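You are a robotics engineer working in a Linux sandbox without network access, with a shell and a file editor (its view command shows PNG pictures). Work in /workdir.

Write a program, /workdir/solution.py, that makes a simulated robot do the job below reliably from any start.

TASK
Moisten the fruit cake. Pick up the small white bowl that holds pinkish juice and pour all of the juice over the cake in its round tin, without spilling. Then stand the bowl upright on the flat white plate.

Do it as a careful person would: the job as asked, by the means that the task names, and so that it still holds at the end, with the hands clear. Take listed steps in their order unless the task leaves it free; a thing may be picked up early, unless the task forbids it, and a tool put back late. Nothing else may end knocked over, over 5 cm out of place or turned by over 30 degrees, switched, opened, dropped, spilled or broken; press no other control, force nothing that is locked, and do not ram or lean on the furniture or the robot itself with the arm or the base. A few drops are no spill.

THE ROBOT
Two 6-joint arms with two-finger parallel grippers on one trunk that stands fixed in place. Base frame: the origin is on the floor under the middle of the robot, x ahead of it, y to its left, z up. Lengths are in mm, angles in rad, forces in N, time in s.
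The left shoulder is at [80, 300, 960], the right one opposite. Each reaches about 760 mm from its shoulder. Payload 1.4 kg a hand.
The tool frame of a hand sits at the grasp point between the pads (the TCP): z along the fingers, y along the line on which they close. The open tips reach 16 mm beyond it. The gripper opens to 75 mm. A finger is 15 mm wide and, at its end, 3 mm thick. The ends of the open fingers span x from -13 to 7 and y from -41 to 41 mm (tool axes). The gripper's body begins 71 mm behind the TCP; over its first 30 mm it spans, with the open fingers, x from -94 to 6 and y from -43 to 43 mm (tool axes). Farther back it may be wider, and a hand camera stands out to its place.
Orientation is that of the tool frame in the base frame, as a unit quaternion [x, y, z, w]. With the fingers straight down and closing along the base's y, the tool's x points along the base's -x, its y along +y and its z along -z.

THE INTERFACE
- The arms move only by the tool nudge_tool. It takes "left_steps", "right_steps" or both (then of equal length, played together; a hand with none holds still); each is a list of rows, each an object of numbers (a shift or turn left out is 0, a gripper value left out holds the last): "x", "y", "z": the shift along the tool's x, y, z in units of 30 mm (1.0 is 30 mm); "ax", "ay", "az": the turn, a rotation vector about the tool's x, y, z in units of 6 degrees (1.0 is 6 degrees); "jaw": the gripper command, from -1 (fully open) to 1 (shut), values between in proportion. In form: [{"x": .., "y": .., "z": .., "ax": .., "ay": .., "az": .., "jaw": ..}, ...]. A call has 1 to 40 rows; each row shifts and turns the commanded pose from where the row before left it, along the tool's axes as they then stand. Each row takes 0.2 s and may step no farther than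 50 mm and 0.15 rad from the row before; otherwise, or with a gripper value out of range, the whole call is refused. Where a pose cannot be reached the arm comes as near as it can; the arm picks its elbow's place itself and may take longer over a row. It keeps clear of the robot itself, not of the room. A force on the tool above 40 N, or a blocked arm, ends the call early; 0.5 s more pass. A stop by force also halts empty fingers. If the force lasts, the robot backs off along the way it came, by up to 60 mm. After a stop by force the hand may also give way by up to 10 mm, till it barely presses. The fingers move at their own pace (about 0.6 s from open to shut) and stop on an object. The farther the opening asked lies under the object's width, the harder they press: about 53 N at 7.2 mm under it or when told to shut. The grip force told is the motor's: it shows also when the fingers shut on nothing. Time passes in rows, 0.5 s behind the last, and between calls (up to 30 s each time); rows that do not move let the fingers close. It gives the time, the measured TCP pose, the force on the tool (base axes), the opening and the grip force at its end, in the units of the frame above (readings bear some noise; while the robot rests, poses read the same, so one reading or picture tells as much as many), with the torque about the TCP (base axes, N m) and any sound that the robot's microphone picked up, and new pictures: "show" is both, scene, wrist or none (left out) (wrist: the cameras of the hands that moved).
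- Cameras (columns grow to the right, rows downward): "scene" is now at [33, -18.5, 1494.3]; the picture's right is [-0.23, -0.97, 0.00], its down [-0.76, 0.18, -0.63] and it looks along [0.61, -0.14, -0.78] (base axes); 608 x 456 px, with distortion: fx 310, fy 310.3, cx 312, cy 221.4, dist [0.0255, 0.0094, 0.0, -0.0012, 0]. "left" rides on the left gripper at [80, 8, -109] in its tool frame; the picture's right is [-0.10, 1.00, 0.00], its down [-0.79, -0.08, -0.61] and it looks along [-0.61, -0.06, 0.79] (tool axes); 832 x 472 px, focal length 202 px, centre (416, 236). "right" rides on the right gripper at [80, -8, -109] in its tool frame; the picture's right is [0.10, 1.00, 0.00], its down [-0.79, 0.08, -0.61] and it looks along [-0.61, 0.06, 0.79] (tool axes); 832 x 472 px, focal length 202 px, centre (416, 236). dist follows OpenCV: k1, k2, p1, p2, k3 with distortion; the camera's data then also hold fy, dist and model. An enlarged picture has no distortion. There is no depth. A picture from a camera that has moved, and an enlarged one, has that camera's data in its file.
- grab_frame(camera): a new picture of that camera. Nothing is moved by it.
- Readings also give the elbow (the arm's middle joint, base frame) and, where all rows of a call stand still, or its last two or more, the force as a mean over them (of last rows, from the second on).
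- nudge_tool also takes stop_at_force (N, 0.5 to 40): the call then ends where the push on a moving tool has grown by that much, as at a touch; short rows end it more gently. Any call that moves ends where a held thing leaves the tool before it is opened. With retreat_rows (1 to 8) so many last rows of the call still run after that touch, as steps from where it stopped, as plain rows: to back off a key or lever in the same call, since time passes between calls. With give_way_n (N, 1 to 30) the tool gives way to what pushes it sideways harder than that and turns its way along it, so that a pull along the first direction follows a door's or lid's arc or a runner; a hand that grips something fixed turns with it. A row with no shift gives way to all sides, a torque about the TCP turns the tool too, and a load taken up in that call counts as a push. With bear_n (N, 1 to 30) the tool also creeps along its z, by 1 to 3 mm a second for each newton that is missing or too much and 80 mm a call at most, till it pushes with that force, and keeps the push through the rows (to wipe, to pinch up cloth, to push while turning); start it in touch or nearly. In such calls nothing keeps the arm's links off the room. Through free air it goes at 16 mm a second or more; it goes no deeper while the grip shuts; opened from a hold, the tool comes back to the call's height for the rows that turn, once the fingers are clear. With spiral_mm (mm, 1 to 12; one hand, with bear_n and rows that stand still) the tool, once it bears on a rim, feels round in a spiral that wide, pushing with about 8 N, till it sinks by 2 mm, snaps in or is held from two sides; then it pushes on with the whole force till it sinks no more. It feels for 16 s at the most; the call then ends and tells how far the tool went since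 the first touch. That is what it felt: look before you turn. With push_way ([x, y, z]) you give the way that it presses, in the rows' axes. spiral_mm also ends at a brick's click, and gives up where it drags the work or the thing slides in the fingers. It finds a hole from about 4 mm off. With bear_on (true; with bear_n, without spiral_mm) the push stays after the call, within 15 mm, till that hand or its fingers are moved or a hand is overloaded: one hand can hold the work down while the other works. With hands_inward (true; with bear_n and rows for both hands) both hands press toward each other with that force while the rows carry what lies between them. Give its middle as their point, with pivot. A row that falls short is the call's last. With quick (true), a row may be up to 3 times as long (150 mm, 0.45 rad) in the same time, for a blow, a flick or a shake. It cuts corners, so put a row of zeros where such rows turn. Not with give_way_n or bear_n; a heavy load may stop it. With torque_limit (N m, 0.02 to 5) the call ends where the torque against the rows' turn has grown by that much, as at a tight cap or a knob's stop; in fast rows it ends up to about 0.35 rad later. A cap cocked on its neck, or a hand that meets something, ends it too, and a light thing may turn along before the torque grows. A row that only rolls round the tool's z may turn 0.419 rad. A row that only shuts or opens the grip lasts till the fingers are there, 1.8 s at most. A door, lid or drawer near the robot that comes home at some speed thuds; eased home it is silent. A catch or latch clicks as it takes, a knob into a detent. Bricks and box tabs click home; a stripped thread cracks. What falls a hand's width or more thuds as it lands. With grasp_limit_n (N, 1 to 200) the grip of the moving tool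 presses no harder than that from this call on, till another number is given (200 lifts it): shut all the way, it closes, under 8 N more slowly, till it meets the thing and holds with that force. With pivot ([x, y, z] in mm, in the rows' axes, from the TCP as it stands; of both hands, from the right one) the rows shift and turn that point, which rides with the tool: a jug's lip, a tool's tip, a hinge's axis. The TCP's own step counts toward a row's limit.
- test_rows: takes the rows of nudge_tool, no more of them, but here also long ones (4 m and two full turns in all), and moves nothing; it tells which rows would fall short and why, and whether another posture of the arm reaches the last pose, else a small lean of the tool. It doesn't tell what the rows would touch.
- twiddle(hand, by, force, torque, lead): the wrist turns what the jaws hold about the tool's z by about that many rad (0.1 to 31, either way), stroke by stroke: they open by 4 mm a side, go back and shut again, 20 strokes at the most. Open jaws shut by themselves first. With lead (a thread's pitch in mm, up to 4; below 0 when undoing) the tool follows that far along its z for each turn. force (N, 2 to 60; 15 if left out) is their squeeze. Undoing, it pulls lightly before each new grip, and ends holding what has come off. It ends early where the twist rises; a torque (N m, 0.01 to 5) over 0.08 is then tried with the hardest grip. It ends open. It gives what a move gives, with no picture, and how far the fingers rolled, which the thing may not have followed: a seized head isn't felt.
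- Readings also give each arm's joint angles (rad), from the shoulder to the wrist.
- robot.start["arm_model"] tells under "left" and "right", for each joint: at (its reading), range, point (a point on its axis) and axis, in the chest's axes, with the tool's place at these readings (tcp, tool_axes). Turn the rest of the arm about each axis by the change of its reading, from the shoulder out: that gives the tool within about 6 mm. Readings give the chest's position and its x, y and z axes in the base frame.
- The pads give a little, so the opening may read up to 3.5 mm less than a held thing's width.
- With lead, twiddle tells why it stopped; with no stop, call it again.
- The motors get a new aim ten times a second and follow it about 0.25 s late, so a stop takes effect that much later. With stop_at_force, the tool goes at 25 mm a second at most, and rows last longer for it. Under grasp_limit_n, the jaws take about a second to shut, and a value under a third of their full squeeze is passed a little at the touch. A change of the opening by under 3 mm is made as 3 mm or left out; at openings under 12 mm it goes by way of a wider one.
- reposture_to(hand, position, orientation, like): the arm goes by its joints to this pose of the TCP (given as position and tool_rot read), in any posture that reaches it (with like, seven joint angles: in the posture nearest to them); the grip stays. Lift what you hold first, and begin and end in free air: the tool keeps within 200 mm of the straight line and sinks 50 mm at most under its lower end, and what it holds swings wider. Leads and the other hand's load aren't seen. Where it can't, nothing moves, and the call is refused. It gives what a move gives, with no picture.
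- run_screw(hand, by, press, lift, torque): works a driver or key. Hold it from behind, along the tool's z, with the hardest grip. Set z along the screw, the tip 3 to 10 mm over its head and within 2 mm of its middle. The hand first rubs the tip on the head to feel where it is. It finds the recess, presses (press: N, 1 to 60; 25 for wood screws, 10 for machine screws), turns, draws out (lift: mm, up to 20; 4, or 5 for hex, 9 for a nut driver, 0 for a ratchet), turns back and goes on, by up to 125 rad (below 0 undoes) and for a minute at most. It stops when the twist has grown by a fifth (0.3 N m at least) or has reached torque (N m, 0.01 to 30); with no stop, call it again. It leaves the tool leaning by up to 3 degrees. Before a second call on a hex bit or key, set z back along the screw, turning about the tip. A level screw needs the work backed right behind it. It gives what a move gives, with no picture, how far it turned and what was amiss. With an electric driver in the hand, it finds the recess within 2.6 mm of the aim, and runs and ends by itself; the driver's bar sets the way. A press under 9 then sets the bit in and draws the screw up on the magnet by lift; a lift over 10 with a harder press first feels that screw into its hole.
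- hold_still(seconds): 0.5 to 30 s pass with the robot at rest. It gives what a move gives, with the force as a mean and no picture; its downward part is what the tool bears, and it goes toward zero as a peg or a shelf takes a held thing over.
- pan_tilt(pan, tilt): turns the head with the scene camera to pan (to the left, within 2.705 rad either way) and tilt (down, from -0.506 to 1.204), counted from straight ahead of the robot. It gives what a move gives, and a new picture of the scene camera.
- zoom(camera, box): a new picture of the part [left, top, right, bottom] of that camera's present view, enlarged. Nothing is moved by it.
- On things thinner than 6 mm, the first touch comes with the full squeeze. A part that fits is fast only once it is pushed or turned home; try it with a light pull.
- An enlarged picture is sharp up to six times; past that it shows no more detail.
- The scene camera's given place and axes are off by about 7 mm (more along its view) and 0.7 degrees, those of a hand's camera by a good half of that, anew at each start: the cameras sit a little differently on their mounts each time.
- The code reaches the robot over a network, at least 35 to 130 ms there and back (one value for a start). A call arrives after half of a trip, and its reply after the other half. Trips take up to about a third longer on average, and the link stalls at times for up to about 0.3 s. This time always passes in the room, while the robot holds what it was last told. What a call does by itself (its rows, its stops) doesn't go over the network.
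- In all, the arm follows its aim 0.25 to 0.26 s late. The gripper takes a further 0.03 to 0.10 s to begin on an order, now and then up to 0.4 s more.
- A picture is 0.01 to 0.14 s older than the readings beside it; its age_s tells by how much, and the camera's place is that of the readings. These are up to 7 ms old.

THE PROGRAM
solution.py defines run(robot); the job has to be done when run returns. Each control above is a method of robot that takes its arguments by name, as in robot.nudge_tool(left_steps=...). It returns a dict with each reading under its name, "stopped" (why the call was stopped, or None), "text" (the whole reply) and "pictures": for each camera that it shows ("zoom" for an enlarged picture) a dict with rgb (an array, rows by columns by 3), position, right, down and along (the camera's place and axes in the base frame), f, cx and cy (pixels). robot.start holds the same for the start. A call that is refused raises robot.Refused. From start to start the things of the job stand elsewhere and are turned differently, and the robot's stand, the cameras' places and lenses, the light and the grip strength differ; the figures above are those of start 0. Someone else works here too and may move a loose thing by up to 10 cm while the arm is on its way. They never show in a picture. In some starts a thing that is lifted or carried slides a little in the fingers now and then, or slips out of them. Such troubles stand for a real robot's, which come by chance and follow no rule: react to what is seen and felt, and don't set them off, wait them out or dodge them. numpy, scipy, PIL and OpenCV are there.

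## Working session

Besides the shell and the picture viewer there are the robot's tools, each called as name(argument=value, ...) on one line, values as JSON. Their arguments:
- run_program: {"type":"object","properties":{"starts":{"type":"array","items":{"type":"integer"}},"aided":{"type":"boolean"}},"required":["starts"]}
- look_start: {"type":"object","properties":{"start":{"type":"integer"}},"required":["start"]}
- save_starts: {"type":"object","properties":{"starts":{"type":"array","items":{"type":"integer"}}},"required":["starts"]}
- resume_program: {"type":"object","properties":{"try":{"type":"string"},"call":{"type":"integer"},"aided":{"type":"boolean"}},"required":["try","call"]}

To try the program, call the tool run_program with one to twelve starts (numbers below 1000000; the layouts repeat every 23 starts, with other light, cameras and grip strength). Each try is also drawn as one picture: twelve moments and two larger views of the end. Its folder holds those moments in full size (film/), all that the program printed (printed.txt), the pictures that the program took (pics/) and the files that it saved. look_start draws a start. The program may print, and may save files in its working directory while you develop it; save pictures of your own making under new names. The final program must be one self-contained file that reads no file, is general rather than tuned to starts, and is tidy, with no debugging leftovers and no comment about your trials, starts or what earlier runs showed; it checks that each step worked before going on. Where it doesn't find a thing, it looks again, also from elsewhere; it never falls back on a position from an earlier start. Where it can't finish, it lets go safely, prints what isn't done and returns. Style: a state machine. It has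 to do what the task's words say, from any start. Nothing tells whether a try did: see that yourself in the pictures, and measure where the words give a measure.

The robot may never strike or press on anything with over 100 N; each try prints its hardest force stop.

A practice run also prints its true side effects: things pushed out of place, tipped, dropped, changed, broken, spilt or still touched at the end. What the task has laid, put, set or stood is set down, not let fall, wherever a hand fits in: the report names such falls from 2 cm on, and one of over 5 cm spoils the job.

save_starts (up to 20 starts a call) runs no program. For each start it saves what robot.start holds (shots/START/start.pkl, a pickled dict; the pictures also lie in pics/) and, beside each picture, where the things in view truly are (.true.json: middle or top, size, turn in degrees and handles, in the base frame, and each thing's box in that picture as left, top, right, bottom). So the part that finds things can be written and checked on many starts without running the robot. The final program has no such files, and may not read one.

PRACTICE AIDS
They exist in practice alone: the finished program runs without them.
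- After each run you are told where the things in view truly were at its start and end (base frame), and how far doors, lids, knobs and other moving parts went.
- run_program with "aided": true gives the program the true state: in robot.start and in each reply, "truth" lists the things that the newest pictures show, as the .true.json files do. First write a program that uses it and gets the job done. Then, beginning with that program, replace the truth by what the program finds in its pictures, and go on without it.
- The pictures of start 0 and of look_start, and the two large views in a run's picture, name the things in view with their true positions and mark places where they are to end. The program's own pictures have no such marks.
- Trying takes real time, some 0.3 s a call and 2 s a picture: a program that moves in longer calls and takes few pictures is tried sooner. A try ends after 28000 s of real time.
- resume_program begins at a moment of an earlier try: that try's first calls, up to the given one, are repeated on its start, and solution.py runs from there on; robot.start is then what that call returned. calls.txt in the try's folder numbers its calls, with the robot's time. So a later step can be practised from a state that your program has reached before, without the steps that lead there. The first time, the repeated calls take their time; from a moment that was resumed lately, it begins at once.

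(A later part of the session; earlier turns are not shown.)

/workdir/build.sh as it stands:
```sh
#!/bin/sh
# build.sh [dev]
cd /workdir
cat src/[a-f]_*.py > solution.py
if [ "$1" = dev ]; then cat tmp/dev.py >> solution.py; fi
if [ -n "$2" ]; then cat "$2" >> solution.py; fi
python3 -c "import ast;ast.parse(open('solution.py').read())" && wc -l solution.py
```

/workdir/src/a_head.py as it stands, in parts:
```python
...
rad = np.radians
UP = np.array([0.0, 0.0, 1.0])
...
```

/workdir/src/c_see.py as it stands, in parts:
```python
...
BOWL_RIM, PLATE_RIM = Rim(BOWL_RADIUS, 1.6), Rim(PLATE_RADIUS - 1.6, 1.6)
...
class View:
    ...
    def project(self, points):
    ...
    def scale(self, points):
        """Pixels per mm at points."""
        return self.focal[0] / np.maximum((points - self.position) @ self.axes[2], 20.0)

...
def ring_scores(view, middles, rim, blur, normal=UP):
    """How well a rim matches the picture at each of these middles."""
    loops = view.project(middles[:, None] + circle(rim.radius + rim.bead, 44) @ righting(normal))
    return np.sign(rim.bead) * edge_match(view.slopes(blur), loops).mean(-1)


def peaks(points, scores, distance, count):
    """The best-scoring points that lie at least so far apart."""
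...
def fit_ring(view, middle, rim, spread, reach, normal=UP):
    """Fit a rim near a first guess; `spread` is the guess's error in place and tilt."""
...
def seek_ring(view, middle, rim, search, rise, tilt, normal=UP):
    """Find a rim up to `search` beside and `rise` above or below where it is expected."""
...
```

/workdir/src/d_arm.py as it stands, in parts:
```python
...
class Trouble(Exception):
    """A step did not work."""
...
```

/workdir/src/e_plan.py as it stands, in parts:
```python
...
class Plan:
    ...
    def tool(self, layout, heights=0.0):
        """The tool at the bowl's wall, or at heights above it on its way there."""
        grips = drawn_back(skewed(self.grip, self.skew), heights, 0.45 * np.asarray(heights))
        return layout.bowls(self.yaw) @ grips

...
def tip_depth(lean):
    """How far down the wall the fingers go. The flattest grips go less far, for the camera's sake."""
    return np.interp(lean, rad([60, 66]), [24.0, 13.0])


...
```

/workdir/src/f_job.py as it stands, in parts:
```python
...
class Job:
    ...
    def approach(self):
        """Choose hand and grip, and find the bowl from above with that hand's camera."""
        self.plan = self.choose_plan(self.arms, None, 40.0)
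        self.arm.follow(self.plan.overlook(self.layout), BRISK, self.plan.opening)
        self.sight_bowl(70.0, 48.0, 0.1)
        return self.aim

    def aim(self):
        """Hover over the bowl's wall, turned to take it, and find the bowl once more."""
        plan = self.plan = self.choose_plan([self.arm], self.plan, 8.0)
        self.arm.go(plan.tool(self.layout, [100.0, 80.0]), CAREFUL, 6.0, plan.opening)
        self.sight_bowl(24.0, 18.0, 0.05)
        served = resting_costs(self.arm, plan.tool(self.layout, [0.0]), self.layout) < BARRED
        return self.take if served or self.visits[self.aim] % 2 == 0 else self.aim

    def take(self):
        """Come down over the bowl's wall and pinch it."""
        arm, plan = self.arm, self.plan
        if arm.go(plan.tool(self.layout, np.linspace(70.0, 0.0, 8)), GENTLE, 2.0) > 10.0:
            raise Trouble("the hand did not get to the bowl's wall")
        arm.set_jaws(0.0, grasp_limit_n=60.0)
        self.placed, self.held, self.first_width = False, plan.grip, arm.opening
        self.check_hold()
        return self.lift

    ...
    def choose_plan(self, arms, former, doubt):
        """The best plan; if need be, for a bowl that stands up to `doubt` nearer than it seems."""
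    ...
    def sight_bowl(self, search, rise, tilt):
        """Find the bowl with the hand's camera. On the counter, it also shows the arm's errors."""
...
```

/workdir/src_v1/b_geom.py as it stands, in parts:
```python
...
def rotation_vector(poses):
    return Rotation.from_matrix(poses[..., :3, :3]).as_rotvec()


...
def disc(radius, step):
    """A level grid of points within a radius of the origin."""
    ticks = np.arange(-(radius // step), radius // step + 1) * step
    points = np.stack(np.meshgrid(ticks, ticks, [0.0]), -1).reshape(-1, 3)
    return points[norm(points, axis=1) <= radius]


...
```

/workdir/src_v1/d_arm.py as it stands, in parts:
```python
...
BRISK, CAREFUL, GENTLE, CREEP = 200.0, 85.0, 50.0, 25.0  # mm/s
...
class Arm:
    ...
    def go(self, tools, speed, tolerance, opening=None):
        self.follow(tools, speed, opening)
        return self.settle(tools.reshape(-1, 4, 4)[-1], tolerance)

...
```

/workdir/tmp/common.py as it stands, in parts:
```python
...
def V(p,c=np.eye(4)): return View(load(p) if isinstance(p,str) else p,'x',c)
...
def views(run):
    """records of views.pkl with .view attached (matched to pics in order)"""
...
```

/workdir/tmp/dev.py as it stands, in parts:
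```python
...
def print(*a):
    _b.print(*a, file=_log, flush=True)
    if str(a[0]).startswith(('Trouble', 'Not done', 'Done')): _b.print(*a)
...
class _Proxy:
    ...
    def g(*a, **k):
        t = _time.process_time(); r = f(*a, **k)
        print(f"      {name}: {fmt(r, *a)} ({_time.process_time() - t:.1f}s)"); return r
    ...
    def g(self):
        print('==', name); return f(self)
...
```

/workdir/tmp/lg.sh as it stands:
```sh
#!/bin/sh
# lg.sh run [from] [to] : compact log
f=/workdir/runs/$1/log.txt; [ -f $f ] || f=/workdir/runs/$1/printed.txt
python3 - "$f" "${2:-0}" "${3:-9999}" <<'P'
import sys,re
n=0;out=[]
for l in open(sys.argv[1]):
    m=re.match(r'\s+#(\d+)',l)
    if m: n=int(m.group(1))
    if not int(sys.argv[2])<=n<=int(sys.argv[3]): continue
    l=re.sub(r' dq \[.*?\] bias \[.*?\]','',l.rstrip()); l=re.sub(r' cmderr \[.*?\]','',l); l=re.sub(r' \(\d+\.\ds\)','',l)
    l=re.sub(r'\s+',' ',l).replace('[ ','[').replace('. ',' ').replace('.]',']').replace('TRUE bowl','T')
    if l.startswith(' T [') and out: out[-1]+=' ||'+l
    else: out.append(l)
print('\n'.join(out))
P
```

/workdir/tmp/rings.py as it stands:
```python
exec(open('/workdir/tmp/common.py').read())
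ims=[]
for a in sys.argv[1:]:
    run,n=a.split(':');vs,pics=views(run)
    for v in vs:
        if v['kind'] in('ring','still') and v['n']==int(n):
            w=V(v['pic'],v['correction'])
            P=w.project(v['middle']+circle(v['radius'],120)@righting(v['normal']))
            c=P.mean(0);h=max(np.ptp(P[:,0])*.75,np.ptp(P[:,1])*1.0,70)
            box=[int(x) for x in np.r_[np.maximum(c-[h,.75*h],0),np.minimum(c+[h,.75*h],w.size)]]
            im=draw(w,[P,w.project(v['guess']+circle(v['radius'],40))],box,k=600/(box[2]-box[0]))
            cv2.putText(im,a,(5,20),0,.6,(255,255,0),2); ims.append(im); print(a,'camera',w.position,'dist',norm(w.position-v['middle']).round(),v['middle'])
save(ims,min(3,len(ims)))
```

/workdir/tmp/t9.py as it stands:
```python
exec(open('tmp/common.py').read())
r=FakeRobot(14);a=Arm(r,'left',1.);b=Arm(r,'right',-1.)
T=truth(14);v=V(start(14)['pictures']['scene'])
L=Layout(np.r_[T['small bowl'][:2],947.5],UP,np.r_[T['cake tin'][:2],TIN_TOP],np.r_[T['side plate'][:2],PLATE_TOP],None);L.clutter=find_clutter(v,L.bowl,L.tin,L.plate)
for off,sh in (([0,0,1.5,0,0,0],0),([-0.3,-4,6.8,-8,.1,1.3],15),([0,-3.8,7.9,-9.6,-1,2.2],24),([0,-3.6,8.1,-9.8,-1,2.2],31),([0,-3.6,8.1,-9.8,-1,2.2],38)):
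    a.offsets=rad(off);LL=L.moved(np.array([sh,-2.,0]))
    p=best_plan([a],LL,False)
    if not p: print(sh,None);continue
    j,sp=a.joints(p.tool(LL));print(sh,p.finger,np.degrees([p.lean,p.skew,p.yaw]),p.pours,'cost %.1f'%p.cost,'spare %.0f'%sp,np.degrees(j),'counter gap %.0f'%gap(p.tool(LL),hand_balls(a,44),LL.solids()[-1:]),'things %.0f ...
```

```bash
cd /workdir && python3 - <<'E'
p='src/f_job.py';s=open(p).read()
a=s.index("        self.sight_bowl(70.0, 48.0, 0.1)");b=s.index("            raise Trouble(\"the hand did not get to the bowl's wall\")")
s=s[:a]+'''        self.sight_bowl(70.0, 48.0, 0.1)
        self.plan = self.choose_plan([self.arm], self.plan, 12.0)
        return self.aim

    def aim(self):
        """Hover over the bowl's wall, turned to take it, and find the bowl once more."""
        former = self.plan
        self.arm.go(former.tool(self.layout, [100.0, 80.0]), CAREFUL, 7.0, former.opening)
        self.sight_bowl(24.0, 18.0, 0.05)
        self.plan = self.choose_plan([self.arm], former, 12.0)
        change = inv(former.tool(self.layout)) @ self.plan.tool(self.layout)
        return self.take if norm(rotation_vector(change)) < rad(12) else self.aim

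    def take(self):
        """Come down over the bowl's wall and pinch it."""
        arm, plan = self.arm, self.plan
        way = plan.tool(self.layout, np.linspace(70.0, 0.0, 8))
        if arm.go(way, GENTLE, 2.0, plan.opening) > 14.0:
'''+s[b:]
open(p,'w').write(s)
p='src/e_plan.py';s=open(p).read()
s=s.replace("[24.0, 13.0]","[24.0, 11.5]")
open(p,'w').write(s)
E
python3 tmp/t9.py; ./build.sh dev
```

```text
0 1 [ 57.  14. 205.] False cost 11.0 spare -1 [-23.2  67.7  28.1  23.2 -11.3  34.5] counter gap 15 things 31 [4.8 5.6 4.4] 13.079188471218991
15 1 [ 63.  28. 195.] False cost 16.4 spare 5 [-21.7  67.4  34.   18.9 -12.2  30.8] counter gap 6 things 21 [12.2 12.6 10.6] 0.35167667663854196
24 1 [ 63.  40. 180.] False cost 19.2 spare 0 [-19.9  69.1  29.1  23.  -15.7  32.2] counter gap 6 things 15 [6.5 7.1 5.5] -0.312292242033795
31 None
38 None
1399 solution.py
```

run_program(starts=[14,37,20], aided=true)

```text
start 14: the program ran to its end; ended at 185 s after 84 calls; force stops 0; side effects: none; picture: runs/017_start14/film.png
truly, at the start (base frame, mm): small bowl middle [747.0, 37.0, 925.0], turned -21.0 degrees; cake tin middle [587.0, -247.0, 937.0], turned -102.0 degrees; plate top [508.0, 228.0, 906.0], turned -176.0 degrees; side plate middle [508.0, 228.0, 910.0], turned -176.0 degrees; teaspoon middle [530.0, 449.0, 906.0], turned -90.0 degrees; fruit cake middle [588.0, -247.0, 930.0]; top drawer middle [632.0, 450.0, 779.0], slid to 0.0 (shut 0.0, open 475.0); right middle cupboard door middle [434.0, -299.0, 511.0], turned to 0.0 degrees (shut 0.0, open 108.0); second drawer middle [632.0, 450.0, 635.0], slid to 0.0 (shut 0.0, open 475.0)
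truly, at the end (base frame, mm): small bowl middle [510.0, 231.0, 931.0], turned 49.0 degrees; cake tin middle [587.0, -247.0, 937.0], turned -102.0 degrees; plate top [507.0, 228.0, 906.0], turned -176.0 degrees; teaspoon middle [530.0, 449.0, 906.0], turned -90.0 degrees
truly, parts that move: top drawer slides from 0 (shut) to 475 (open) mm: 0 at the start, 0 to 0 on the way, 0 at the end; right middle cupboard door turns from 0 (shut) to 108 (open) degrees: 0 at the start, 0 to 0 on the way, 0 at the end; second drawer slides from 0 (shut) to 475 (open) mm: 0 at the start, 0 to 0 on the way, 0 at the end; left middle cupboard door turns from 0 (shut) to 108 (open) degrees: 0 at the start, 0 to 0 on the way, 0 at the end
Done: the juice is on the cake and the bowl stands on the plate.

start 37: the program ran to its end; ended at 143 s after 63 calls; force stops 0; side effects: something was spilt; picture: runs/017_start37/film.png
truly, at the start (base frame, mm): small bowl middle [747.0, 37.0, 925.0], turned -21.0 degrees; cake tin middle [587.0, -247.0, 937.0], turned -102.0 degrees; plate top [508.0, 228.0, 906.0], turned -176.0 degrees; side plate middle [508.0, 228.0, 910.0], turned -176.0 degrees; teaspoon middle [530.0, 449.0, 906.0], turned -90.0 degrees; fruit cake middle [588.0, -247.0, 930.0]; top drawer middle [632.0, 450.0, 779.0], slid to 0.0 (shut 0.0, open 475.0); right middle cupboard door middle [434.0, -299.0, 511.0], turned to 0.0 degrees (shut 0.0, open 108.0); second drawer middle [632.0, 450.0, 635.0], slid to 0.0 (shut 0.0, open 475.0)
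truly, at the end (base frame, mm): small bowl middle [585.0, -35.0, 925.0], turned 15.0 degrees; cake tin middle [587.0, -247.0, 937.0], turned -102.0 degrees; plate top [506.0, 230.0, 906.0], turned -177.0 degrees; teaspoon middle [530.0, 449.0, 906.0], turned -90.0 degrees
truly, parts that move: top drawer slides from 0 (shut) to 475 (open) mm: 0 at the start, 0 to 0 on the way, 0 at the end; right middle cupboard door turns from 0 (shut) to 108 (open) degrees: 0 at the start, 0 to 0 on the way, 0 at the end; second drawer slides from 0 (shut) to 475 (open) mm: 0 at the start, 0 to 0 on the way, 0 at the end; left middle cupboard door turns from 0 (shut) to 108 (open) degrees: 0 at the start, 0 to 0 on the way, 0 at the end
Trouble in approach: the bowl is not where it was seen
Trouble in approach: the bowl is not where it was seen
Trouble in approach: the bowl is not where it was seen
Not done: the juice has not been poured over the cake.
Not done: the bowl does not stand upright on the plate.

start 20: the program ran to its end; ended at 139 s after 60 calls; force stops 0; side effects: none; picture: runs/017_start20/film.png
truly, at the start (base frame, mm): small bowl middle [725.0, 22.0, 925.0], turned 85.0 degrees; cake tin middle [504.0, -197.0, 937.0], turned 84.0 degrees; plate top [486.0, 210.0, 906.0], turned -98.0 degrees; side plate middle [486.0, 210.0, 910.0], turned -98.0 degrees; teaspoon middle [530.0, 449.0, 906.0], turned -90.0 degrees; fruit cake middle [503.0, -197.0, 930.0]; top drawer middle [632.0, 450.0, 779.0], slid to 0.0 (shut 0.0, open 475.0); right middle cupboard door middle [434.0, -299.0, 511.0], turned to 0.0 degrees (shut 0.0, open 108.0); second drawer middle [632.0, 450.0, 635.0], slid to 0.0 (shut 0.0, open 475.0)
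truly, at the end (base frame, mm): small bowl middle [510.0, 199.0, 931.0], turned 109.0 degrees; cake tin middle [504.0, -197.0, 937.0], turned 84.0 degrees; plate top [486.0, 210.0, 906.0], turned -98.0 degrees; teaspoon middle [530.0, 449.0, 906.0], turned -90.0 degrees
truly, parts that move: top drawer slides from 0 (shut) to 475 (open) mm: 0 at the start, 0 to 0 on the way, 0 at the end; right middle cupboard door turns from 0 (shut) to 108 (open) degrees: 0 at the start, 0 to 0 on the way, 0 at the end; second drawer slides from 0 (shut) to 475 (open) mm: 0 at the start, 0 to 0 on the way, 0 at the end
Done: the juice is on the cake and the bowl stands on the plate.
```

```bash
cd /workdir && tmp/lg.sh 017_start14 8 46 | cut -c1-200; echo; tmp/lg.sh 017_start37 8 52 | cut -c1-200
```

```text
 #8 zoom {'camera': 'scene', 'box': [252, 128, 344, 198]} t=None
 seek_ring: R52 [756.7 39.8 937.3] off [13.9 -0.2 -11.6] tilt [0.5 -0.6] sup 1.00
 juice_share: 0.254 wall 1.00
== approach
 best_plan: left finger 1 lean 57 skew 14 yaw 205 pours False cost 10.09
 #9 l 20r t=25.1 at [582.9 70.7 1046.8] spare 18 w 50.0 F 5
 #10 l 1r t=25.9 at [583 70.8 1046.5] spare 18 w 50.0 F 2
 seek_ring: R52 [737.6 55.4 902.9] off [-6 16.3 -44.6] tilt [7.1 -2.4] sup 1.00
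 offsets [-0.3 -4.3 7.3 -8.5 0.2 1 ] middle [760.8 41.7 947.5]
 best_plan: left finger 1 lean 60 skew 28 yaw 190 pours False cost 15.00
== aim
 #11 l 11r t=29.9 at [684.9 57.2 1023.1] spare 10 w 56.0 F 8
 #12 l 4r t=31.3 at [688.6 55.1 1016.6] spare 7 w 56.0 F 4
 #13 l 1r t=32.1 at [688.6 55.1 1016.6] spare 7 w 56.0 F 5
 seek_ring: R52 [771.2 38.3 955.7] off [10.4 -3.3 8.2] tilt [1.2 -0.2] sup 1.00
 offsets [0 -3.8 8.2 -9.9 -1.1 2.2] middle [773.8 36.1 947.5]
 best_plan: None
 best_plan: left finger 1 lean 63 skew 40 yaw 175 pours False cost 19.73
== take
 #14 l 14r t=36.0 at [720.9 43.8 941 ] spare 5 w 61.0 F 2
 #15 l 2r t=37.1 at [722.1 41.7 933 ] spare 4 w 61.0 F 7
 #16 l 4r t=38.4 at [721.7 42.3 936.6] spare 6 w 61.0 F 10 || T [745 38 927] tilt 5
 #17 l 2r t=39.4 at [722.3 41.8 940.7] spare 4 w 61.0 F 1 || T [747 37 925] tilt 1
 #18 l 2r t=40.5 at [721.1 41.9 940.6] spare 4 w 61.0 F 10
 #19 l 6r t=42.7 at [726.5 41.6 947.7] spare 3 w 3.2 F 11 || T [744 56 932] tilt 29
== lift
 #20 l 9r t=45.0 at [710.4 46.9 963.9] spare 8 w 3.2 F 12 || T [730 60 932] tilt 26 | est [750.2 75.2 948.5] tilt 0
 #21 l 6r t=47.0 at [700.1 50.2 958.6] spare 11 w 3.2 F 12 || T [728 60 941] tilt 26 | est [738.8 79 941.3] tilt 3
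 #22 l 7r t=49.0 at [705.4 47.3 971.8] spare 10 w 3.2 F 7 || T [734 57 956] tilt 28 | est [745 75.7 956.2] tilt 0
 #23 l 9r t=51.4 at [669.7 48.7 1044.1] spare 17 w 3.2 F 4 || T [706 55 1033] tilt 28 | est [709.9 76.7 1029.2] tilt 1
== carry_to_counter
== set_down
 #24 l 14r t=54.8 at [533.7 -22 1045.9] spare 78 w 3.2 F 11 || T [576 -19 1041] tilt 27 | est [571.1 9 1029.9] tilt 1
 #25 l 7r t=56.7 at [532.2 -22.2 1002.6] spare 103 w 3.2 F 1 || T [577 -21 998] tilt 28 | est [569.9 8.6 986.8] tilt 0
 #26 l 6r t=58.5 at [535 -22.5 992.6] spare 105 w 3.2 F 1 || T [580 -22 988] tilt 28 | est [572.5 8.5 976.9] tilt 0
 #27 l 7r t=60.5 at [535.3 -23.1 962.2] spare 116 w 3.2 F 1 || T [581 -23 956] tilt 28 | est [572.8 8 946.6] tilt 0
 #28 l 4r t=61.9 at [534.5 -23.2 954.4] spare 119 w 3.2 F 1 || T [581 -23 948] tilt 28 | est [572 7.9 938.8] tilt 0
 #29 l 2r t=62.8 at [534.2 -23 950.2] spare 121 w 3.2 F 2 || T [581 -23 944] tilt 28 | est [571.7 8 934.6] tilt 0
 #30 l 2r t=63.8 at [534.7 -23 945 ] spare 121 w 3.2 F 6 || T [581 -22 939] tilt 28 | est [572.1 8.3 929.5] tilt 0
 #31 l 2r t=64.8 at [535.5 -23.4 941.4] spare 121 w 3.2 F 2 || T [582 -23 935] tilt 28 | est [572.8 7.9 925.8] tilt 0
 #32 l 2r t=65.8 at [535.3 -23.5 938.6] spare 122 w 3.2 F 2 || T [582 -23 932] tilt 28 | est [572.7 7.7 923 ] tilt 0
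 #33 l 2r t=66.7 at [535.8 -23.5 938.3] spare 125 w 3.2 F 1 || T [583 -23 932] tilt 29 | est [573.3 7.6 922.9] tilt 1
 #34 l 2r t=67.7 at [537.3 -24 937.9] spare 125 w 3.2 F 3 || T [585 -24 932] tilt 30 | est [574.9 7 922.6] tilt 2
== let_go
 #35 l 6r t=69.7 at [538.4 -24.5 939.8] spare 125 w 44.2 F 2 || T [594 -37 925] tilt 0
 #36 l 12r t=72.7 at [526.8 -14.1 1011.6] spare 119 w 44.2 F 2
== survey
 #37 l 7r t=74.7 at [507.6 -0.1 1051.1] spare 116 w 44.2 F 7
 #38 l 21r t=79.5 at [273.4 564.6 1160.7] spare 183 w 75.0 F 3
 #39 pan_tilt {'pan': 0.0, 'tilt': 0.85} t=80.6
 seek_ring: R118 [627 -248.3 959 ] off [-5 -0.3 -16 ] tilt [0.1 -0.7] sup 1.00
 find_plate: [539.7 229.3 920 ]
 #40 zoom {'camera': 'scene', 'box': [254, 174, 362, 255]} t=None
 seek_ring: R52 [607.8 43.5 925.8] off [33.4 36.1 -19.8] tilt [-2.6 -1 ] sup 0.36
 juice_share: 0.000 wall 0.93
 #41 zoom {'camera': 'scene', 'box': [272, 161, 377, 239]} t=None
 seek_ring: R52 [632.7 -36.2 937 ] off [14.5 -1.5 -14.7] tilt [0.2 -0.6] sup 0.97
 juice_share: 0.309 wall 1.00
== approach
 best_plan: right finger -1 lean 57 skew 0 yaw 135 pours True cost 2.08
 #42 r 21r t=89.7 at [529.5 -21.5 1046.4] spare 27 w 44.0 F 5
 #43 r 1r t=90.5 at [529.5 -21.4 1046.4] spare 27 w 44.0 F 6
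 seek_ring: R52 [594.7 -38.4 949.8] off [-27.4 -2.8 2.3] tilt [-0.6 3 ] sup 0.99
 offsets [-0.4 -0.3 2.1 -0.9 0.9 3 ] middle [593.7 -33.8 947.5]
 best_plan: right finger -1 lean 54 skew 0 yaw 140 pours True cost 0.79
== aim
 #44 r 16r t=95.6 at [526.7 -23.7 1024.8] spare 106 w 44.0 F 4
 #45 r 4r t=97.0 at [527.5 -24.4 1012.4] spare 107 w 44.0 F 4
 #46 r 1r t=97.8 at [527.5 -24.4 1012.5] spare 107 w 44.0 F 4
 seek_ring: R52 [592.8 -36.7 945.3] off [-0.9 -2.8 -2.2] tilt [0.5 -0.2] sup 1.00
 offsets [-0 -0.5 2.3 -1.1 0.6 2.7] middle [591.9 -34.7 947.5]
 best_plan: right finger -1 lean 54 skew 0 yaw 140 pours True cost 0.73
== take

 #8 zoom {'camera': 'scene', 'box': [268, 150, 338, 202]} t=None
 seek_ring: R52 [750.2 31.9 951.1] off [0.5 -1.3 -1.5] tilt [0.3 0.4] sup 1.00
 juice_share: 0.257 wall 1.00
== approach
 best_plan: left finger 1 lean 60 skew 14 yaw 205 pours False cost 13.07
 #9 l 20r t=25.6 at [593.5 74.1 1050.5] spare 11 w 50.0 F 6
 #10 l 1r t=26.4 at [593.4 74 1050.3] spare 10 w 50.0 F 6
 seek_ring: R52 [737.8 54.9 904.3] off [-17 22.8 -43.2] tilt [6.7 -2.1] sup 1.00
 offsets [-0.3 -4 6.7 -7.8 0 1.2] middle [760.8 40.5 947.5]
 best_plan: left finger 1 lean 60 skew 28 yaw 190 pours False cost 14.96
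== aim
 #11 l 11r t=30.3 at [684.1 55.1 1022.3] spare 10 w 56.0 F 2
 #12 l 4r t=31.8 at [687.3 53.9 1016.2] spare 9 w 56.0 F 5
 #13 l 1r t=32.6 at [687.3 53.9 1015.9] spare 9 w 56.0 F 2
 seek_ring: R52 [767.7 39.3 953 ] off [6.8 -1.2 5.5] tilt [1.4 -0.2] sup 1.00
 offsets [-0 -3.8 8 -9.7 -1 2.2] middle [770.8 38 947.5]
 best_plan: left finger 1 lean 63 skew 40 yaw 185 pours False cost 18.67
== take
 #14 l 15r t=36.7 at [725 33.9 945.2] spare 4 w 61.0 F 4
 #15 l 4r t=38.2 at [721.7 35.1 938.8] spare 7 w 61.0 F 10
 #16 l 4r t=39.6 at [724 33.8 939.1] spare 5 w 61.0 F 7
 #17 l 6r t=41.9 at [727.8 33.7 945.7] spare 5 w 3.9 F 1 || T [745 59 932] tilt 26
== lift
 #18 l 10r t=44.5 at [715.6 39.7 967.4] spare 13 w 3.8 F 6 || T [735 63 931] tilt 25 | est [750.4 74.5 953.2] tilt 3
 #19 l 6r t=46.4 at [700.9 45.3 947.7] spare 14 w 3.8 F 3 || T [728 65 931] tilt 22 | est [734.1 80.5 931 ] tilt 3
 TRUE MOVED side plate [507 228 910] -> [506 230 910]
 #20 l 8r t=48.6 at [704.6 43.6 960.2] spare 12 w 3.8 F 4 || T [730 63 943] tilt 24 | est [738.3 78.5 944 ] tilt 2
 #21 l 6r t=50.5 at [708.6 42.6 972.7] spare 13 w 3.8 F 4 || T [735 60 958] tilt 26 | est [743 77.2 957.3] tilt 1
 #22 l 8r t=52.7 at [682.8 61.8 1046.6] spare 16 w 3.8 F 4 || T [713 77 1035] tilt 27 | est [717.6 96.5 1030.5] tilt 2
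== carry_to_counter
== set_down
 #23 l 15r t=56.4 at [528.7 -24.1 1054.5] spare 81 w 3.8 F 4 || T [570 -20 1050] tilt 25 | est [566.5 7.1 1038.1] tilt 0
 #24 l 7r t=58.4 at [527.5 -24.1 1009.1] spare 108 w 3.8 F 1 || T [571 -21 1005] tilt 27 | est [565.5 7 993 ] tilt 2
 #25 l 6r t=60.2 at [528.8 -24.2 994.9] spare 109 w 3.8 F 1 || T [572 -21 990] tilt 26 | est [566.5 7.1 978.5] tilt 1
 #26 l 2r t=61.3 at [528.1 -23.2 992.3] spare 109 w 3.8 F 1 || T [572 -20 987] tilt 25 | est [565.6 8.5 976 ] tilt 0
 #27 l 7r t=63.4 at [528.4 -23.6 961.8] spare 119 w 3.8 F 1 || T [573 -20 955] tilt 25 | est [565.8 8.1 945.3] tilt 0
 #28 l 4r t=64.8 at [527.7 -24.3 953.7] spare 122 w 3.8 F 1 || T [572 -21 947] tilt 25 | est [565.1 7.4 937.4] tilt 0
 #29 l 2r t=65.8 at [527.7 -24.6 950.6] spare 123 w 3.8 F 2 || T [573 -22 944] tilt 25 | est [565.2 7 934.2] tilt 0
 #30 l 2r t=66.9 at [527.5 -24.4 946.5] spare 125 w 3.8 F 1 || T [572 -21 939] tilt 25 | est [564.9 7.2 930.2] tilt 0
 #31 l 2r t=67.9 at [527.7 -24.3 942.1] spare 126 w 3.8 F 1 || T [573 -22 934] tilt 25 | est [565.1 7.4 925.7] tilt 0
 #32 l 2r t=69.0 at [528.2 -24.8 938.6] spare 126 w 3.8 F 2 || T [573 -22 931] tilt 25 | est [565.6 6.9 922.2] tilt 0
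 #33 l 2r t=70.0 at [529.6 -24.4 938.7] spare 128 w 3.8 F 5 || T [574 -23 931] tilt 26 | est [567.2 7.2 922.5] tilt 1
 #34 l 2r t=71.1 at [530.3 -25.7 938.1] spare 129 w 3.8 F 3 || T [576 -24 932] tilt 27 | est [568.1 5.8 922 ] tilt 1
 #35 l 2r t=72.2 at [531.3 -26.5 937.9] spare 130 w 3.8 F 3 || T [577 -25 932] tilt 27 | est [569.2 4.9 922 ] tilt 2
== let_go
 #36 l 6r t=74.2 at [531.6 -26.7 938.4] spare 130 w 43.8 F 2 || T [585 -35 925] tilt 0
 #37 l 13r t=77.4 at [519.7 -15.6 1008.8] spare 125 w 43.8 F 4
== survey
 #38 l 7r t=79.5 at [498.7 -0.6 1050.4] spare 123 w 43.8 F 4
 #39 l 21r t=84.3 at [270.7 562.8 1157.4] spare 187 w 74.8 F 3
 #40 pan_tilt {'pan': 0.0, 'tilt': 0.85} t=85.5
 seek_ring: R118 [613.9 -249.3 971.9] off [-18.1 10.7 -3.1] tilt [0 0.2] sup 1.00
 find_plate: [524.1 232.8 920 ]
 #41 zoom {'camera': 'scene', 'box': [271, 184, 352, 245]} t=None
 seek_ring: R52 [584.8 7.2 959.5] off [16.2 1.9 14.5] tilt [1.4 0.5] sup 0.24
 juice_share: 0.192 wall 0.80
 #42 zoom {'camera': 'scene', 'box': [284, 176, 363, 236]} t=None
 seek_ring: R52 [604.5 -34.7 950.4] off [6.6 -1.5 -7.1] tilt [0 0.3] sup 0.99
 juice_share: 0.330 wall 1.00
== approach
 best_plan: right finger -1 lean 57 skew 0 yaw 135 pours True cost 1.43
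 #43 r 21r t=94.8 at [515.1 -21.8 1044.2] spare 37 w 44.0 F 2
 #44 r 1r t=95.7 at [515.1 -21.8 1044.1] spare 37 w 44.0 F 6
 seek_ring: R52 [594.3 -61.8 998.5] off [-13 -26.9 51 ] tilt [9.2 -1.8] sup 0.81
 offsets [0 0 1.5 0 0 0 ] middle None REJECTED
Trouble in approach: the bowl is not where it was seen
== recover
== survey
 #45 r 4r t=98.2 at [510.6 -25.7 1050 ] spare 34 w 44.0 F 2
 #46 r 20r t=102.9 at [268 -560.9 1150.3] spare 185 w 75.0 F 4
 #47 pan_tilt {'pan': 0.0, 'tilt': 0.85} t=104.0
 seek_ring: R118 [614.1 -249.4 971.8] off [-17.9 10.6 -3.2] tilt [-0 0.2] sup 1.00
 find_plate: [524.1 232.7 920 ]
 #48 zoom {'camera': 'scene', 'box': [271, 184, 352, 245]} t=None
 seek_ring: R52 [585.5 7.4 958.9] off [16.9 2 13.9] tilt [1.5 0.6] sup 0.23
 juice_share: 0.188 wall 0.80
 #49 zoom {'camera': 'scene', 'box': [284, 176, 363, 236]} t=None
 seek_ring: R52 [604.5 -34.7 950.3] off [6.8 -1.4 -7.2] tilt [0.1 0.3] sup 0.99
 juice_share: 0.329 wall 1.00
== approach
 best_plan: right finger -1 lean 57 skew 0 yaw 135 pours True cost 1.43
 #50 r 21r t=112.9 at [514.4 -21.2 1044.4] spare 37 w 44.0 F 7
 #51 r 1r t=113.7 at [514.4 -21.2 1044.5] spare 37 w 44.0 F 6
 seek_ring: R52 [596.7 -61.9 997.3] off [-10.7 -27 49.8] tilt [8.7 -1.5] sup 0.74
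 offsets [0 0 1.5 0 0 0 ] middle None REJECTED
Trouble in approach: the bowl is not where it was seen
== recover
== survey
 #52 r 4r t=116.2 at [509.8 -24.7 1052.4] spare 34 w 44.0 F 2
```

View /workdir/runs/017_start37/film.png

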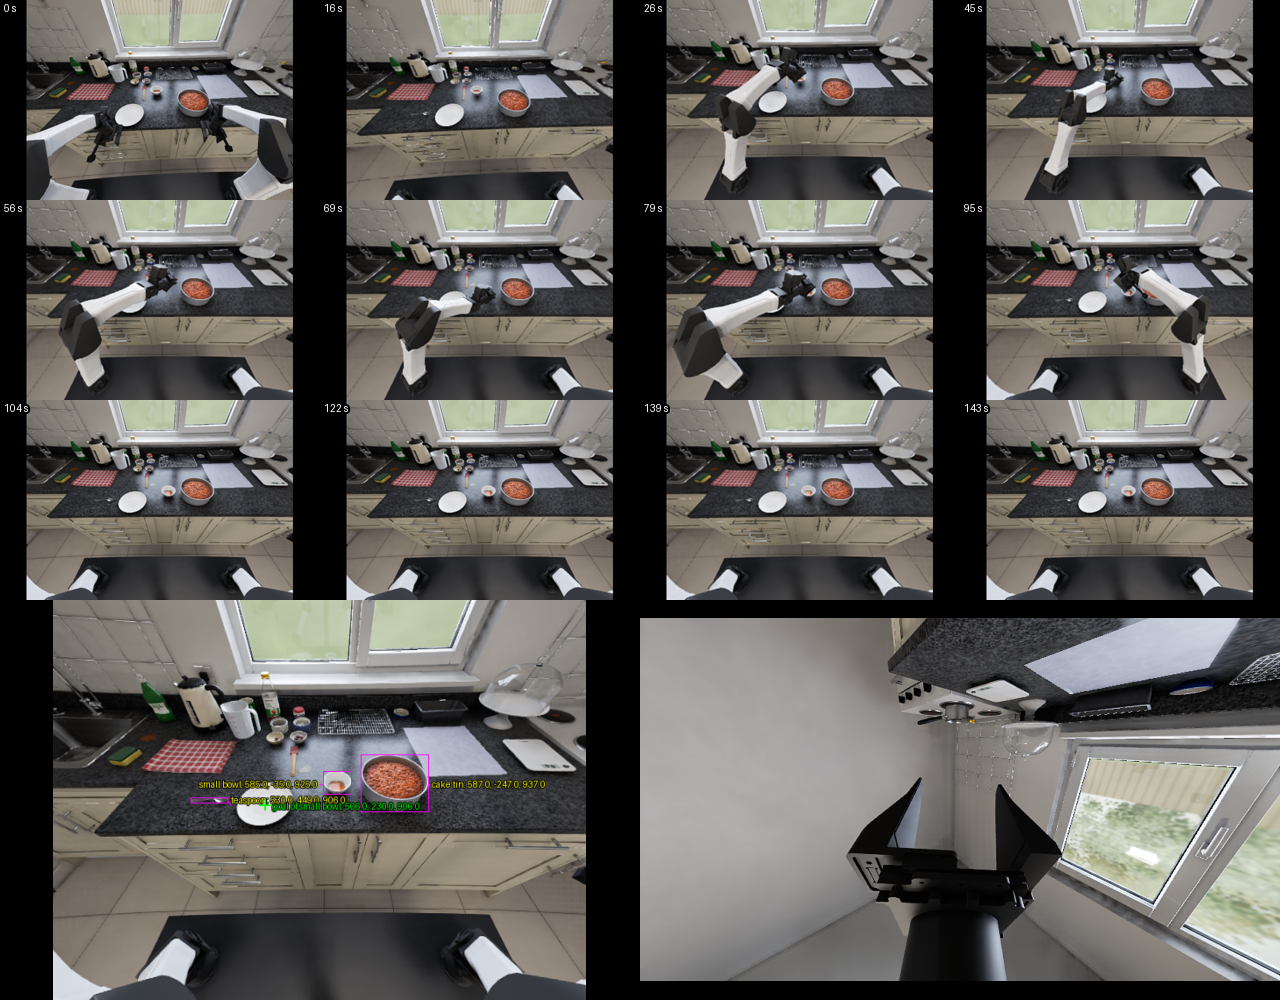

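```bash
cd /workdir && python3 tmp/rings.py 017_start37:44 017_start14:43; ls runs/017_start37/pics | head -30; grep -h "T \[" <(tmp/lg.sh 014_start20 15 22) | cut -c1-160; grep -h best_plan runs/014_start20/log.txt
```

```text
017_start37:44 camera [ 412.8 -108.9 1083.2] dist 206.0 [594.3 -61.8 998.5]
017_start14:43 camera [ 435.2 -108.1 1081.4] dist 218.0 [594.7 -38.4 949.8]
000_left.json
000_left.png
000_right.json
000_right.png
000_scene.json
000_scene.png
004_left.json
004_left.png
008_right.json
008_right.png
009_scene.json
009_scene.png
010_zoom.json
010_zoom.png
013_left.json
013_left.png
017_left.json
017_left.png
052_scene.json
052_scene.png
053_zoom.json
053_zoom.png
054_zoom.json
054_zoom.png
057_right.json
057_right.png
061_scene.json
061_scene.png
062_zoom.json
062_zoom.png
 #17 l 6r t=37.2 at [694 -0.4 933 ] spare 3 w 6.3 F 7 || T [724 24 926] tilt 4
 #18 l 11r t=40.0 at [675.4 8.4 934.9] spare 13 w 5.9 F 9 || T [705 32 925] tilt 1 | est [715 31.7 922.7] tilt 3
 #19 l 6r t=41.7 at [671 10.2 948.4] spare 14 w 5.9 F 4 || T [700 33 938] tilt 1 | est [710.5 33.6 936 ] tilt 3
 #20 l 4r t=43.1 at [674.7 8.4 964.2] spare 14 w 5.9 F 4 || T [704 31 955] tilt 4 | est [714.8 31.5 953.2] tilt 1
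 #21 l 10r t=45.7 at [639.5 30.6 1052.8] spare 19 w 5.9 F 11 || T [667 51 1044] tilt 5 | est [680.4 54 1040.2] tilt 1
 #22 l 2r t=46.6 at [636.3 32.4 1045.8] spare 22 w 5.9 F 16 || T [664 53 1037] tilt 4 | est [677.1 55.9 1032.9] tilt 1
      best_plan: left finger 1 lean 57 skew 0 yaw 210 pours True cost 3.28 (0.1s)
      best_plan: left finger 1 lean 57 skew 0 yaw 210 pours True cost 4.62 (0.1s)
```

View /workdir/tmp/o.png

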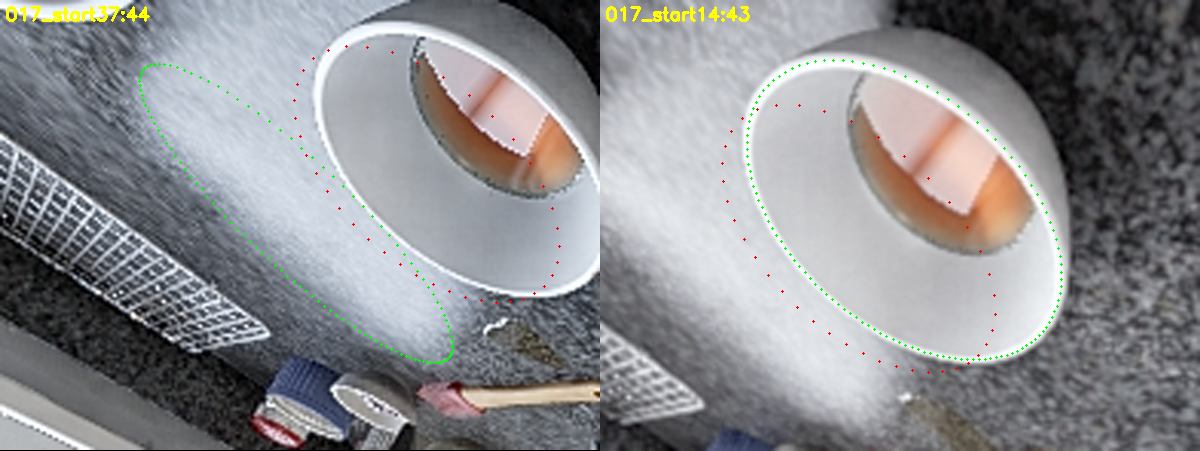

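```bash
cd /workdir && cat > tmp/t12.py <<'E'
exec(open('/workdir/tmp/common.py').read())
from multiprocessing import Pool
def seek2(view, middle, rim, search, rise, tilt, normal=UP,cap=4.0):
    step = max(search / 20.0, 3.0)
    lifts = np.arange(-(rise // step), rise // step + 1) * step
    middles = (middle + disc(search, step)[:, None] + lifts[:, None] * UP).reshape(-1, 3)
    blur = float(np.clip(0.6 * step * view.scale(middle), 1.5, cap))
    scores = ring_scores(view, middles, rim, blur, normal)
    shown = np.c_[view.project(middles), rim.radius * view.scale(middles), middles*1e-6]
    G=[g[3:]*1e6 for g in peaks(shown, scores, 5*blur, 10)]
    return [fit_ring(view, g, rim, (15.0, tilt), 4.0 * blur, normal) for g in G]
def job(run):
    out=[]
    vs,pics=views(run)
    for v in vs:
        if v['kind']=='ring' and v['camera'] in('left','right') and v['radius']<110:
            w=V(v['pic'],v['correction']);w.clear=np.unpackbits(v['clear'])[:w.clear.size].reshape(w.clear.shape).astype(np.float32)
            rim=BOWL_RIM if v['radius']<60 else PLATE_RIM
            a=seek_ring(w,v['guess'],rim,*v['args']);rs=seek2(w,v['guess'],rim,*v['args']);k=int(np.argmax([round(r.support,2) for r in rs]));b=rs[k]
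            wrong=[r.support for r in rs if norm(r.middle-b.middle)>6]
            out.append(f"{run} {v['n']} R{v['radius']:.0f} old {a.support:.2f} new {b.support:.2f} rank {k} diff {norm(a.middle-b.middle):.1f} other {max(wrong+[0]):.2f} {b.middle-v['guess']}")
    return out
with Pool(8) as p:
    for o in p.map(job,[os.path.basename(d) for d in sorted(glob.glob('/workdir/runs/01[2-9]_*'))]): print('\n'.join(o))
E
nproc; OMP_NUM_THREADS=1 python3 tmp/t12.py
```

```text
2
012_start14 11 R52 old 0.74 new 0.74 rank 0 diff 0.0 other 0.71 [-23.6  26.5 -20.9]
012_start14 17 R52 old 0.66 new 0.80 rank 3 diff 80.2 other 0.76 [-23.   25.4 -21.4]
012_start14 23 R52 old 0.77 new 0.79 rank 6 diff 16.3 other 0.77 [-37.7  30.  -15.2]
012_start18 11 R52 old 0.99 new 0.99 rank 0 diff 0.0 other 0.72 [ 5.5  5.4 20.1]
012_start18 32 R98 old 1.00 new 1.00 rank 0 diff 0.0 other 0.19 [-9.   0.8  2.6]
013_start12 10 R52 old 1.00 new 1.00 rank 0 diff 0.0 other 0.72 [  7.4 -12.  -17.2]
013_start12 37 R98 old 1.00 new 1.00 rank 0 diff 0.0 other 0.83 [ 1.5 -2.   2.7]
013_start14 10 R52 old 1.00 new 1.00 rank 0 diff 0.0 other 0.75 [  1.9  13.5 -31.2]
013_start14 16 R52 old 0.97 new 0.97 rank 0 diff 0.0 other 0.82 [ -3.7   3.  -14. ]
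013_start14 24 R52 old 0.76 new 0.89 rank 5 diff 82.8 other 0.88 [-23.7  63.1  43.1]
013_start17 10 R52 old 0.93 new 0.93 rank 1 diff 0.0 other 0.72 [  6.9 -21.6  -7.2]
013_start17 32 R98 old 1.00 new 1.00 rank 0 diff 0.0 other 0.48 [-2.4 -1.8  2.2]
013_start19 10 R52 old 1.00 new 1.00 rank 0 diff 0.0 other 0.64 [-10.5  19.2  40. ]
013_start19 37 R98 old 1.00 new 1.00 rank 0 diff 0.0 other 0.43 [1.6 3.8 5.4]
013_start20 10 R52 old 1.00 new 1.00 rank 0 diff 0.0 other 0.78 [-8.   7.9 -5.5]
013_start20 38 R98 old 0.51 new 0.67 rank 6 diff 137.6 other 0.61 [-15.6  19.5  28. ]
013_start20 41 R98 old 0.85 new 0.85 rank 0 diff 2.7 other 0.65 [ 5.2 -3.5 -1.2]
013_start21 10 R52 old 1.00 new 1.00 rank 0 diff 0.0 other 0.72 [-7.1 19.7 13.2]
013_start21 35 R98 old 1.00 new 1.00 rank 0 diff 0.0 other 0.28 [0.8 4.8 5.4]
013_start22 10 R52 old 1.00 new 1.00 rank 0 diff 0.0 other 0.82 [-8.2 12.1 19.6]
013_start22 38 R98 old 1.00 new 1.00 rank 0 diff 0.0 other 0.25 [1.9 2.9 1.6]
013_start9 10 R52 old 1.00 new 1.00 rank 0 diff 0.0 other 0.82 [-5.1 17.3 -7.3]
013_start9 39 R98 old 1.00 new 1.00 rank 0 diff 0.0 other 0.84 [ 2.7  3.5 -2.1]
014_start12 10 R52 old 1.00 new 1.00 rank 0 diff 0.0 other 0.72 [  8.4 -11.8 -17.5]
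014_start12 38 R98 old 1.00 new 1.00 rank 0 diff 0.0 other 0.87 [ 2.  -2.9  3.2]
014_start19 10 R52 old 1.00 new 1.00 rank 0 diff 0.0 other 0.66 [-10.9  19.3  40.3]
014_start19 37 R98 old 1.00 new 1.00 rank 0 diff 0.0 other 0.00 [1.5 3.5 5.5]
014_start20 10 R52 old 1.00 new 1.00 rank 0 diff 0.0 other 0.78 [-7.4  7.6 -5.7]
014_start20 36 R98 old 0.61 new 0.67 rank 6 diff 126.5 other 0.61 [-16.   19.1  28.8]
014_start20 38 R98 old 0.79 new 0.79 rank 0 diff 0.0 other 0.66 [ 8.7 -4.9 -3.3]
014_start20 40 R98 old 1.00 new 0.97 rank 4 diff 2.0 other 0.96 [ 9.1 -5.4 -2. ]
014_start4 10 R52 old 1.00 new 1.00 rank 0 diff 0.0 other 0.65 [-3.4 23.9 29.4]
014_start4 35 R98 old 1.00 new 1.00 rank 0 diff 0.0 other 0.21 [0.8 2.7 4.6]
015_start14 10 R52 old 1.00 new 1.00 rank 1 diff 0.0 other 0.81 [ -4.7  16.4 -44.6]
015_start14 22 R52 old 1.00 new 1.00 rank 0 diff 0.0 other 0.85 [ 2.5 -2.4  2.6]
015_start14 35 R52 old 1.00 new 1.00 rank 0 diff 0.0 other 0.80 [ 1.7 -0.7  2.4]
015_start14 48 R52 old 1.00 new 1.00 rank 0 diff 0.0 other 0.82 [-13.4   5.5 -32.1]
015_start15 10 R52 old 1.00 new 1.00 rank 0 diff 0.0 other 0.78 [-14.3   9.2   5.3]
015_start15 40 R52 old 1.00 new 1.00 rank 1 diff 0.1 other 0.78 [  6.1 -14.9 -26.1]
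015_start15 82 R52 old 1.00 new 1.00 rank 0 diff 0.0 other 0.83 [-15.   -2.8  -2.5]
015_start15 94 R98 old 0.72 new 0.72 rank 0 diff 0.0 other 0.48 [-1.1  3.3 -1.7]
015_start15 96 R98 old 0.79 new 0.79 rank 0 diff 0.1 other 0.45 [-0.3  6.  -0.9]
015_start15 98 R98 old 0.99 new 0.99 rank 0 diff 0.0 other 0.73 [-0.3  7.8  0. ]
015_start2 10 R52 old 1.00 new 1.00 rank 0 diff 0.0 other 0.73 [-11.6  -5.3 -13.5]
015_start2 37 R98 old 0.94 new 0.94 rank 2 diff 0.2 other 0.73 [-5.9  2.4 -9.4]
015_start37 10 R52 old 1.00 new 1.00 rank 0 diff 0.0 other 0.84 [-17.2  23.  -42.2]
015_start37 22 R52 old 1.00 new 1.00 rank 0 diff 0.0 other 0.88 [ 0.  -0.5  0.2]
015_start37 33 R52 old 1.00 new 1.00 rank 0 diff 0.0 other 0.88 [ 0.3 -0.3  0.4]
015_start37 45 R52 old 1.00 new 1.00 rank 0 diff 0.0 other 0.89 [0.3 0.2 0.6]
016_start14 10 R52 old 1.00 new 1.00 rank 2 diff 0.0 other 0.77 [ -5.   16.5 -44.4]
016_start14 13 R52 old 1.00 new 1.00 rank 0 diff 0.0 other 0.81 [ 9.3 -3.4  7.3]
016_start14 19 R52 old 1.00 new 1.00 rank 0 diff 0.0 other 0.85 [12.5 -7.5 -4. ]
016_start14 28 R52 old 0.76 new 0.93 rank 9 diff 181.5 other 0.89 [-55.5  64.4  54.4]
016_start14 36 R52 old 1.00 new 1.00 rank 0 diff 0.0 other 0.80 [ -9.  -2. -26.]
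016_start14 38 R52 old 0.56 new 0.56 rank 1 diff 0.0 other 0.52 [-22.9   5.4 -17.6]
016_start14 46 R52 old 0.75 new 0.89 rank 4 diff 81.4 other 0.76 [-31.4  59.6  67. ]
016_start14 54 R52 old 0.70 new 0.82 rank 2 diff 67.9 other 0.80 [47.4 11.6 49.7]
016_start18 10 R52 old 0.99 new 0.99 rank 0 diff 0.0 other 0.78 [-0.6  0.9  6.7]
016_start18 13 R52 old 1.00 new 1.00 rank 0 diff 0.0 other 0.79 [ 0.1 -0.9 -0.8]
016_start18 31 R98 old 1.00 new 1.00 rank 0 diff 0.0 other 0.71 [-5.6  4.8  1.9]
016_start37 10 R52 old 1.00 new 1.00 rank 0 diff 0.0 other 0.81 [-17.1  22.7 -42.5]
016_start37 13 R52 old 1.00 new 1.00 rank 0 diff 0.0 other 0.79 [ 7.2 -1.1  5. ]
016_start37 15 R52 old 1.00 new 1.00 rank 0 diff 0.0 other 0.76 [ 6.5 -3.4  4.2]
016_start37 28 R52 old 1.00 new 1.00 rank 0 diff 0.0 other 0.79 [-13.9   1.  -18.4]
016_start37 30 R52 old 1.00 new 1.00 rank 0 diff 0.0 other 0.81 [13.7 -4.1 20.3]
016_start37 37 R52 old 0.87 new 0.88 rank 7 diff 50.9 other 0.85 [-51.9  97.1  44.5]
016_start37 45 R52 old 1.00 new 1.00 rank 0 diff 0.0 other 0.77 [-25.8   6.2 -41.3]
016_start37 47 R52 old 0.53 new 0.56 rank 7 diff 49.6 other 0.53 [-12.5  19.6 -11.4]
016_start37 55 R52 old 0.86 new 0.86 rank 0 diff 0.0 other 0.83 [-34.3  54.9  71.4]
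016_start37 63 R52 old 1.00 new 1.00 rank 0 diff 0.0 other 0.84 [ -6.6   3.5 -29.6]
016_start37 69 R52 old 0.57 new 0.61 rank 5 diff 22.1 other 0.57 [12.9 -4.8  8.4]
016_start37 77 R52 old 0.87 new 0.91 rank 4 diff 29.9 other 0.88 [-55.6  78.6  61. ]
017_start14 10 R52 old 1.00 new 1.00 rank 0 diff 0.0 other 0.79 [ -6.   16.3 -44.6]
017_start14 13 R52 old 1.00 new 1.00 rank 0 diff 0.0 other 0.81 [10.4 -3.3  8.2]
017_start14 43 R52 old 0.99 new 0.99 rank 0 diff 0.0 other 0.75 [-27.4  -2.8   2.3]
017_start14 46 R52 old 1.00 new 1.00 rank 0 diff 0.0 other 0.83 [-0.9 -2.8 -2.2]
017_start14 67 R98 old 1.00 new 1.00 rank 0 diff 0.0 other 0.00 [-4.6  2.   4.4]
017_start20 10 R52 old 1.00 new 1.00 rank 0 diff 0.0 other 0.78 [-13.4   9.6 -20.7]
017_start20 13 R52 old 1.00 new 1.00 rank 0 diff 0.0 other 0.83 [2.4 0.9 2.2]
017_start20 36 R98 old 0.53 new 0.71 rank 5 diff 102.0 other 0.67 [132.9  34.2   1.6]
017_start20 38 R98 old 0.79 new 0.79 rank 0 diff 0.0 other 0.75 [ -0.4  -2.4 -12.9]
017_start20 40 R98 old 1.00 new 1.00 rank 0 diff 0.0 other 1.00 [  4.4  -4.8 -14.7]
017_start37 10 R52 old 1.00 new 1.00 rank 0 diff 0.0 other 0.80 [-17.   22.8 -43.2]
017_start37 13 R52 old 1.00 new 1.00 rank 0 diff 0.0 other 0.78 [ 6.8 -1.2  5.5]
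017_start37 44 R52 old 0.81 new 0.81 rank 0 diff 0.0 other 0.71 [-13.  -26.9  51. ]
017_start37 51 R52 old 0.74 new 0.76 rank 4 diff 4.0 other 0.75 [-14.4 -26.8  51.4]
017_start37 58 R52 old 0.78 new 0.78 rank 0 diff 0.0 other 0.72 [-12.8 -27.   51.1]
```

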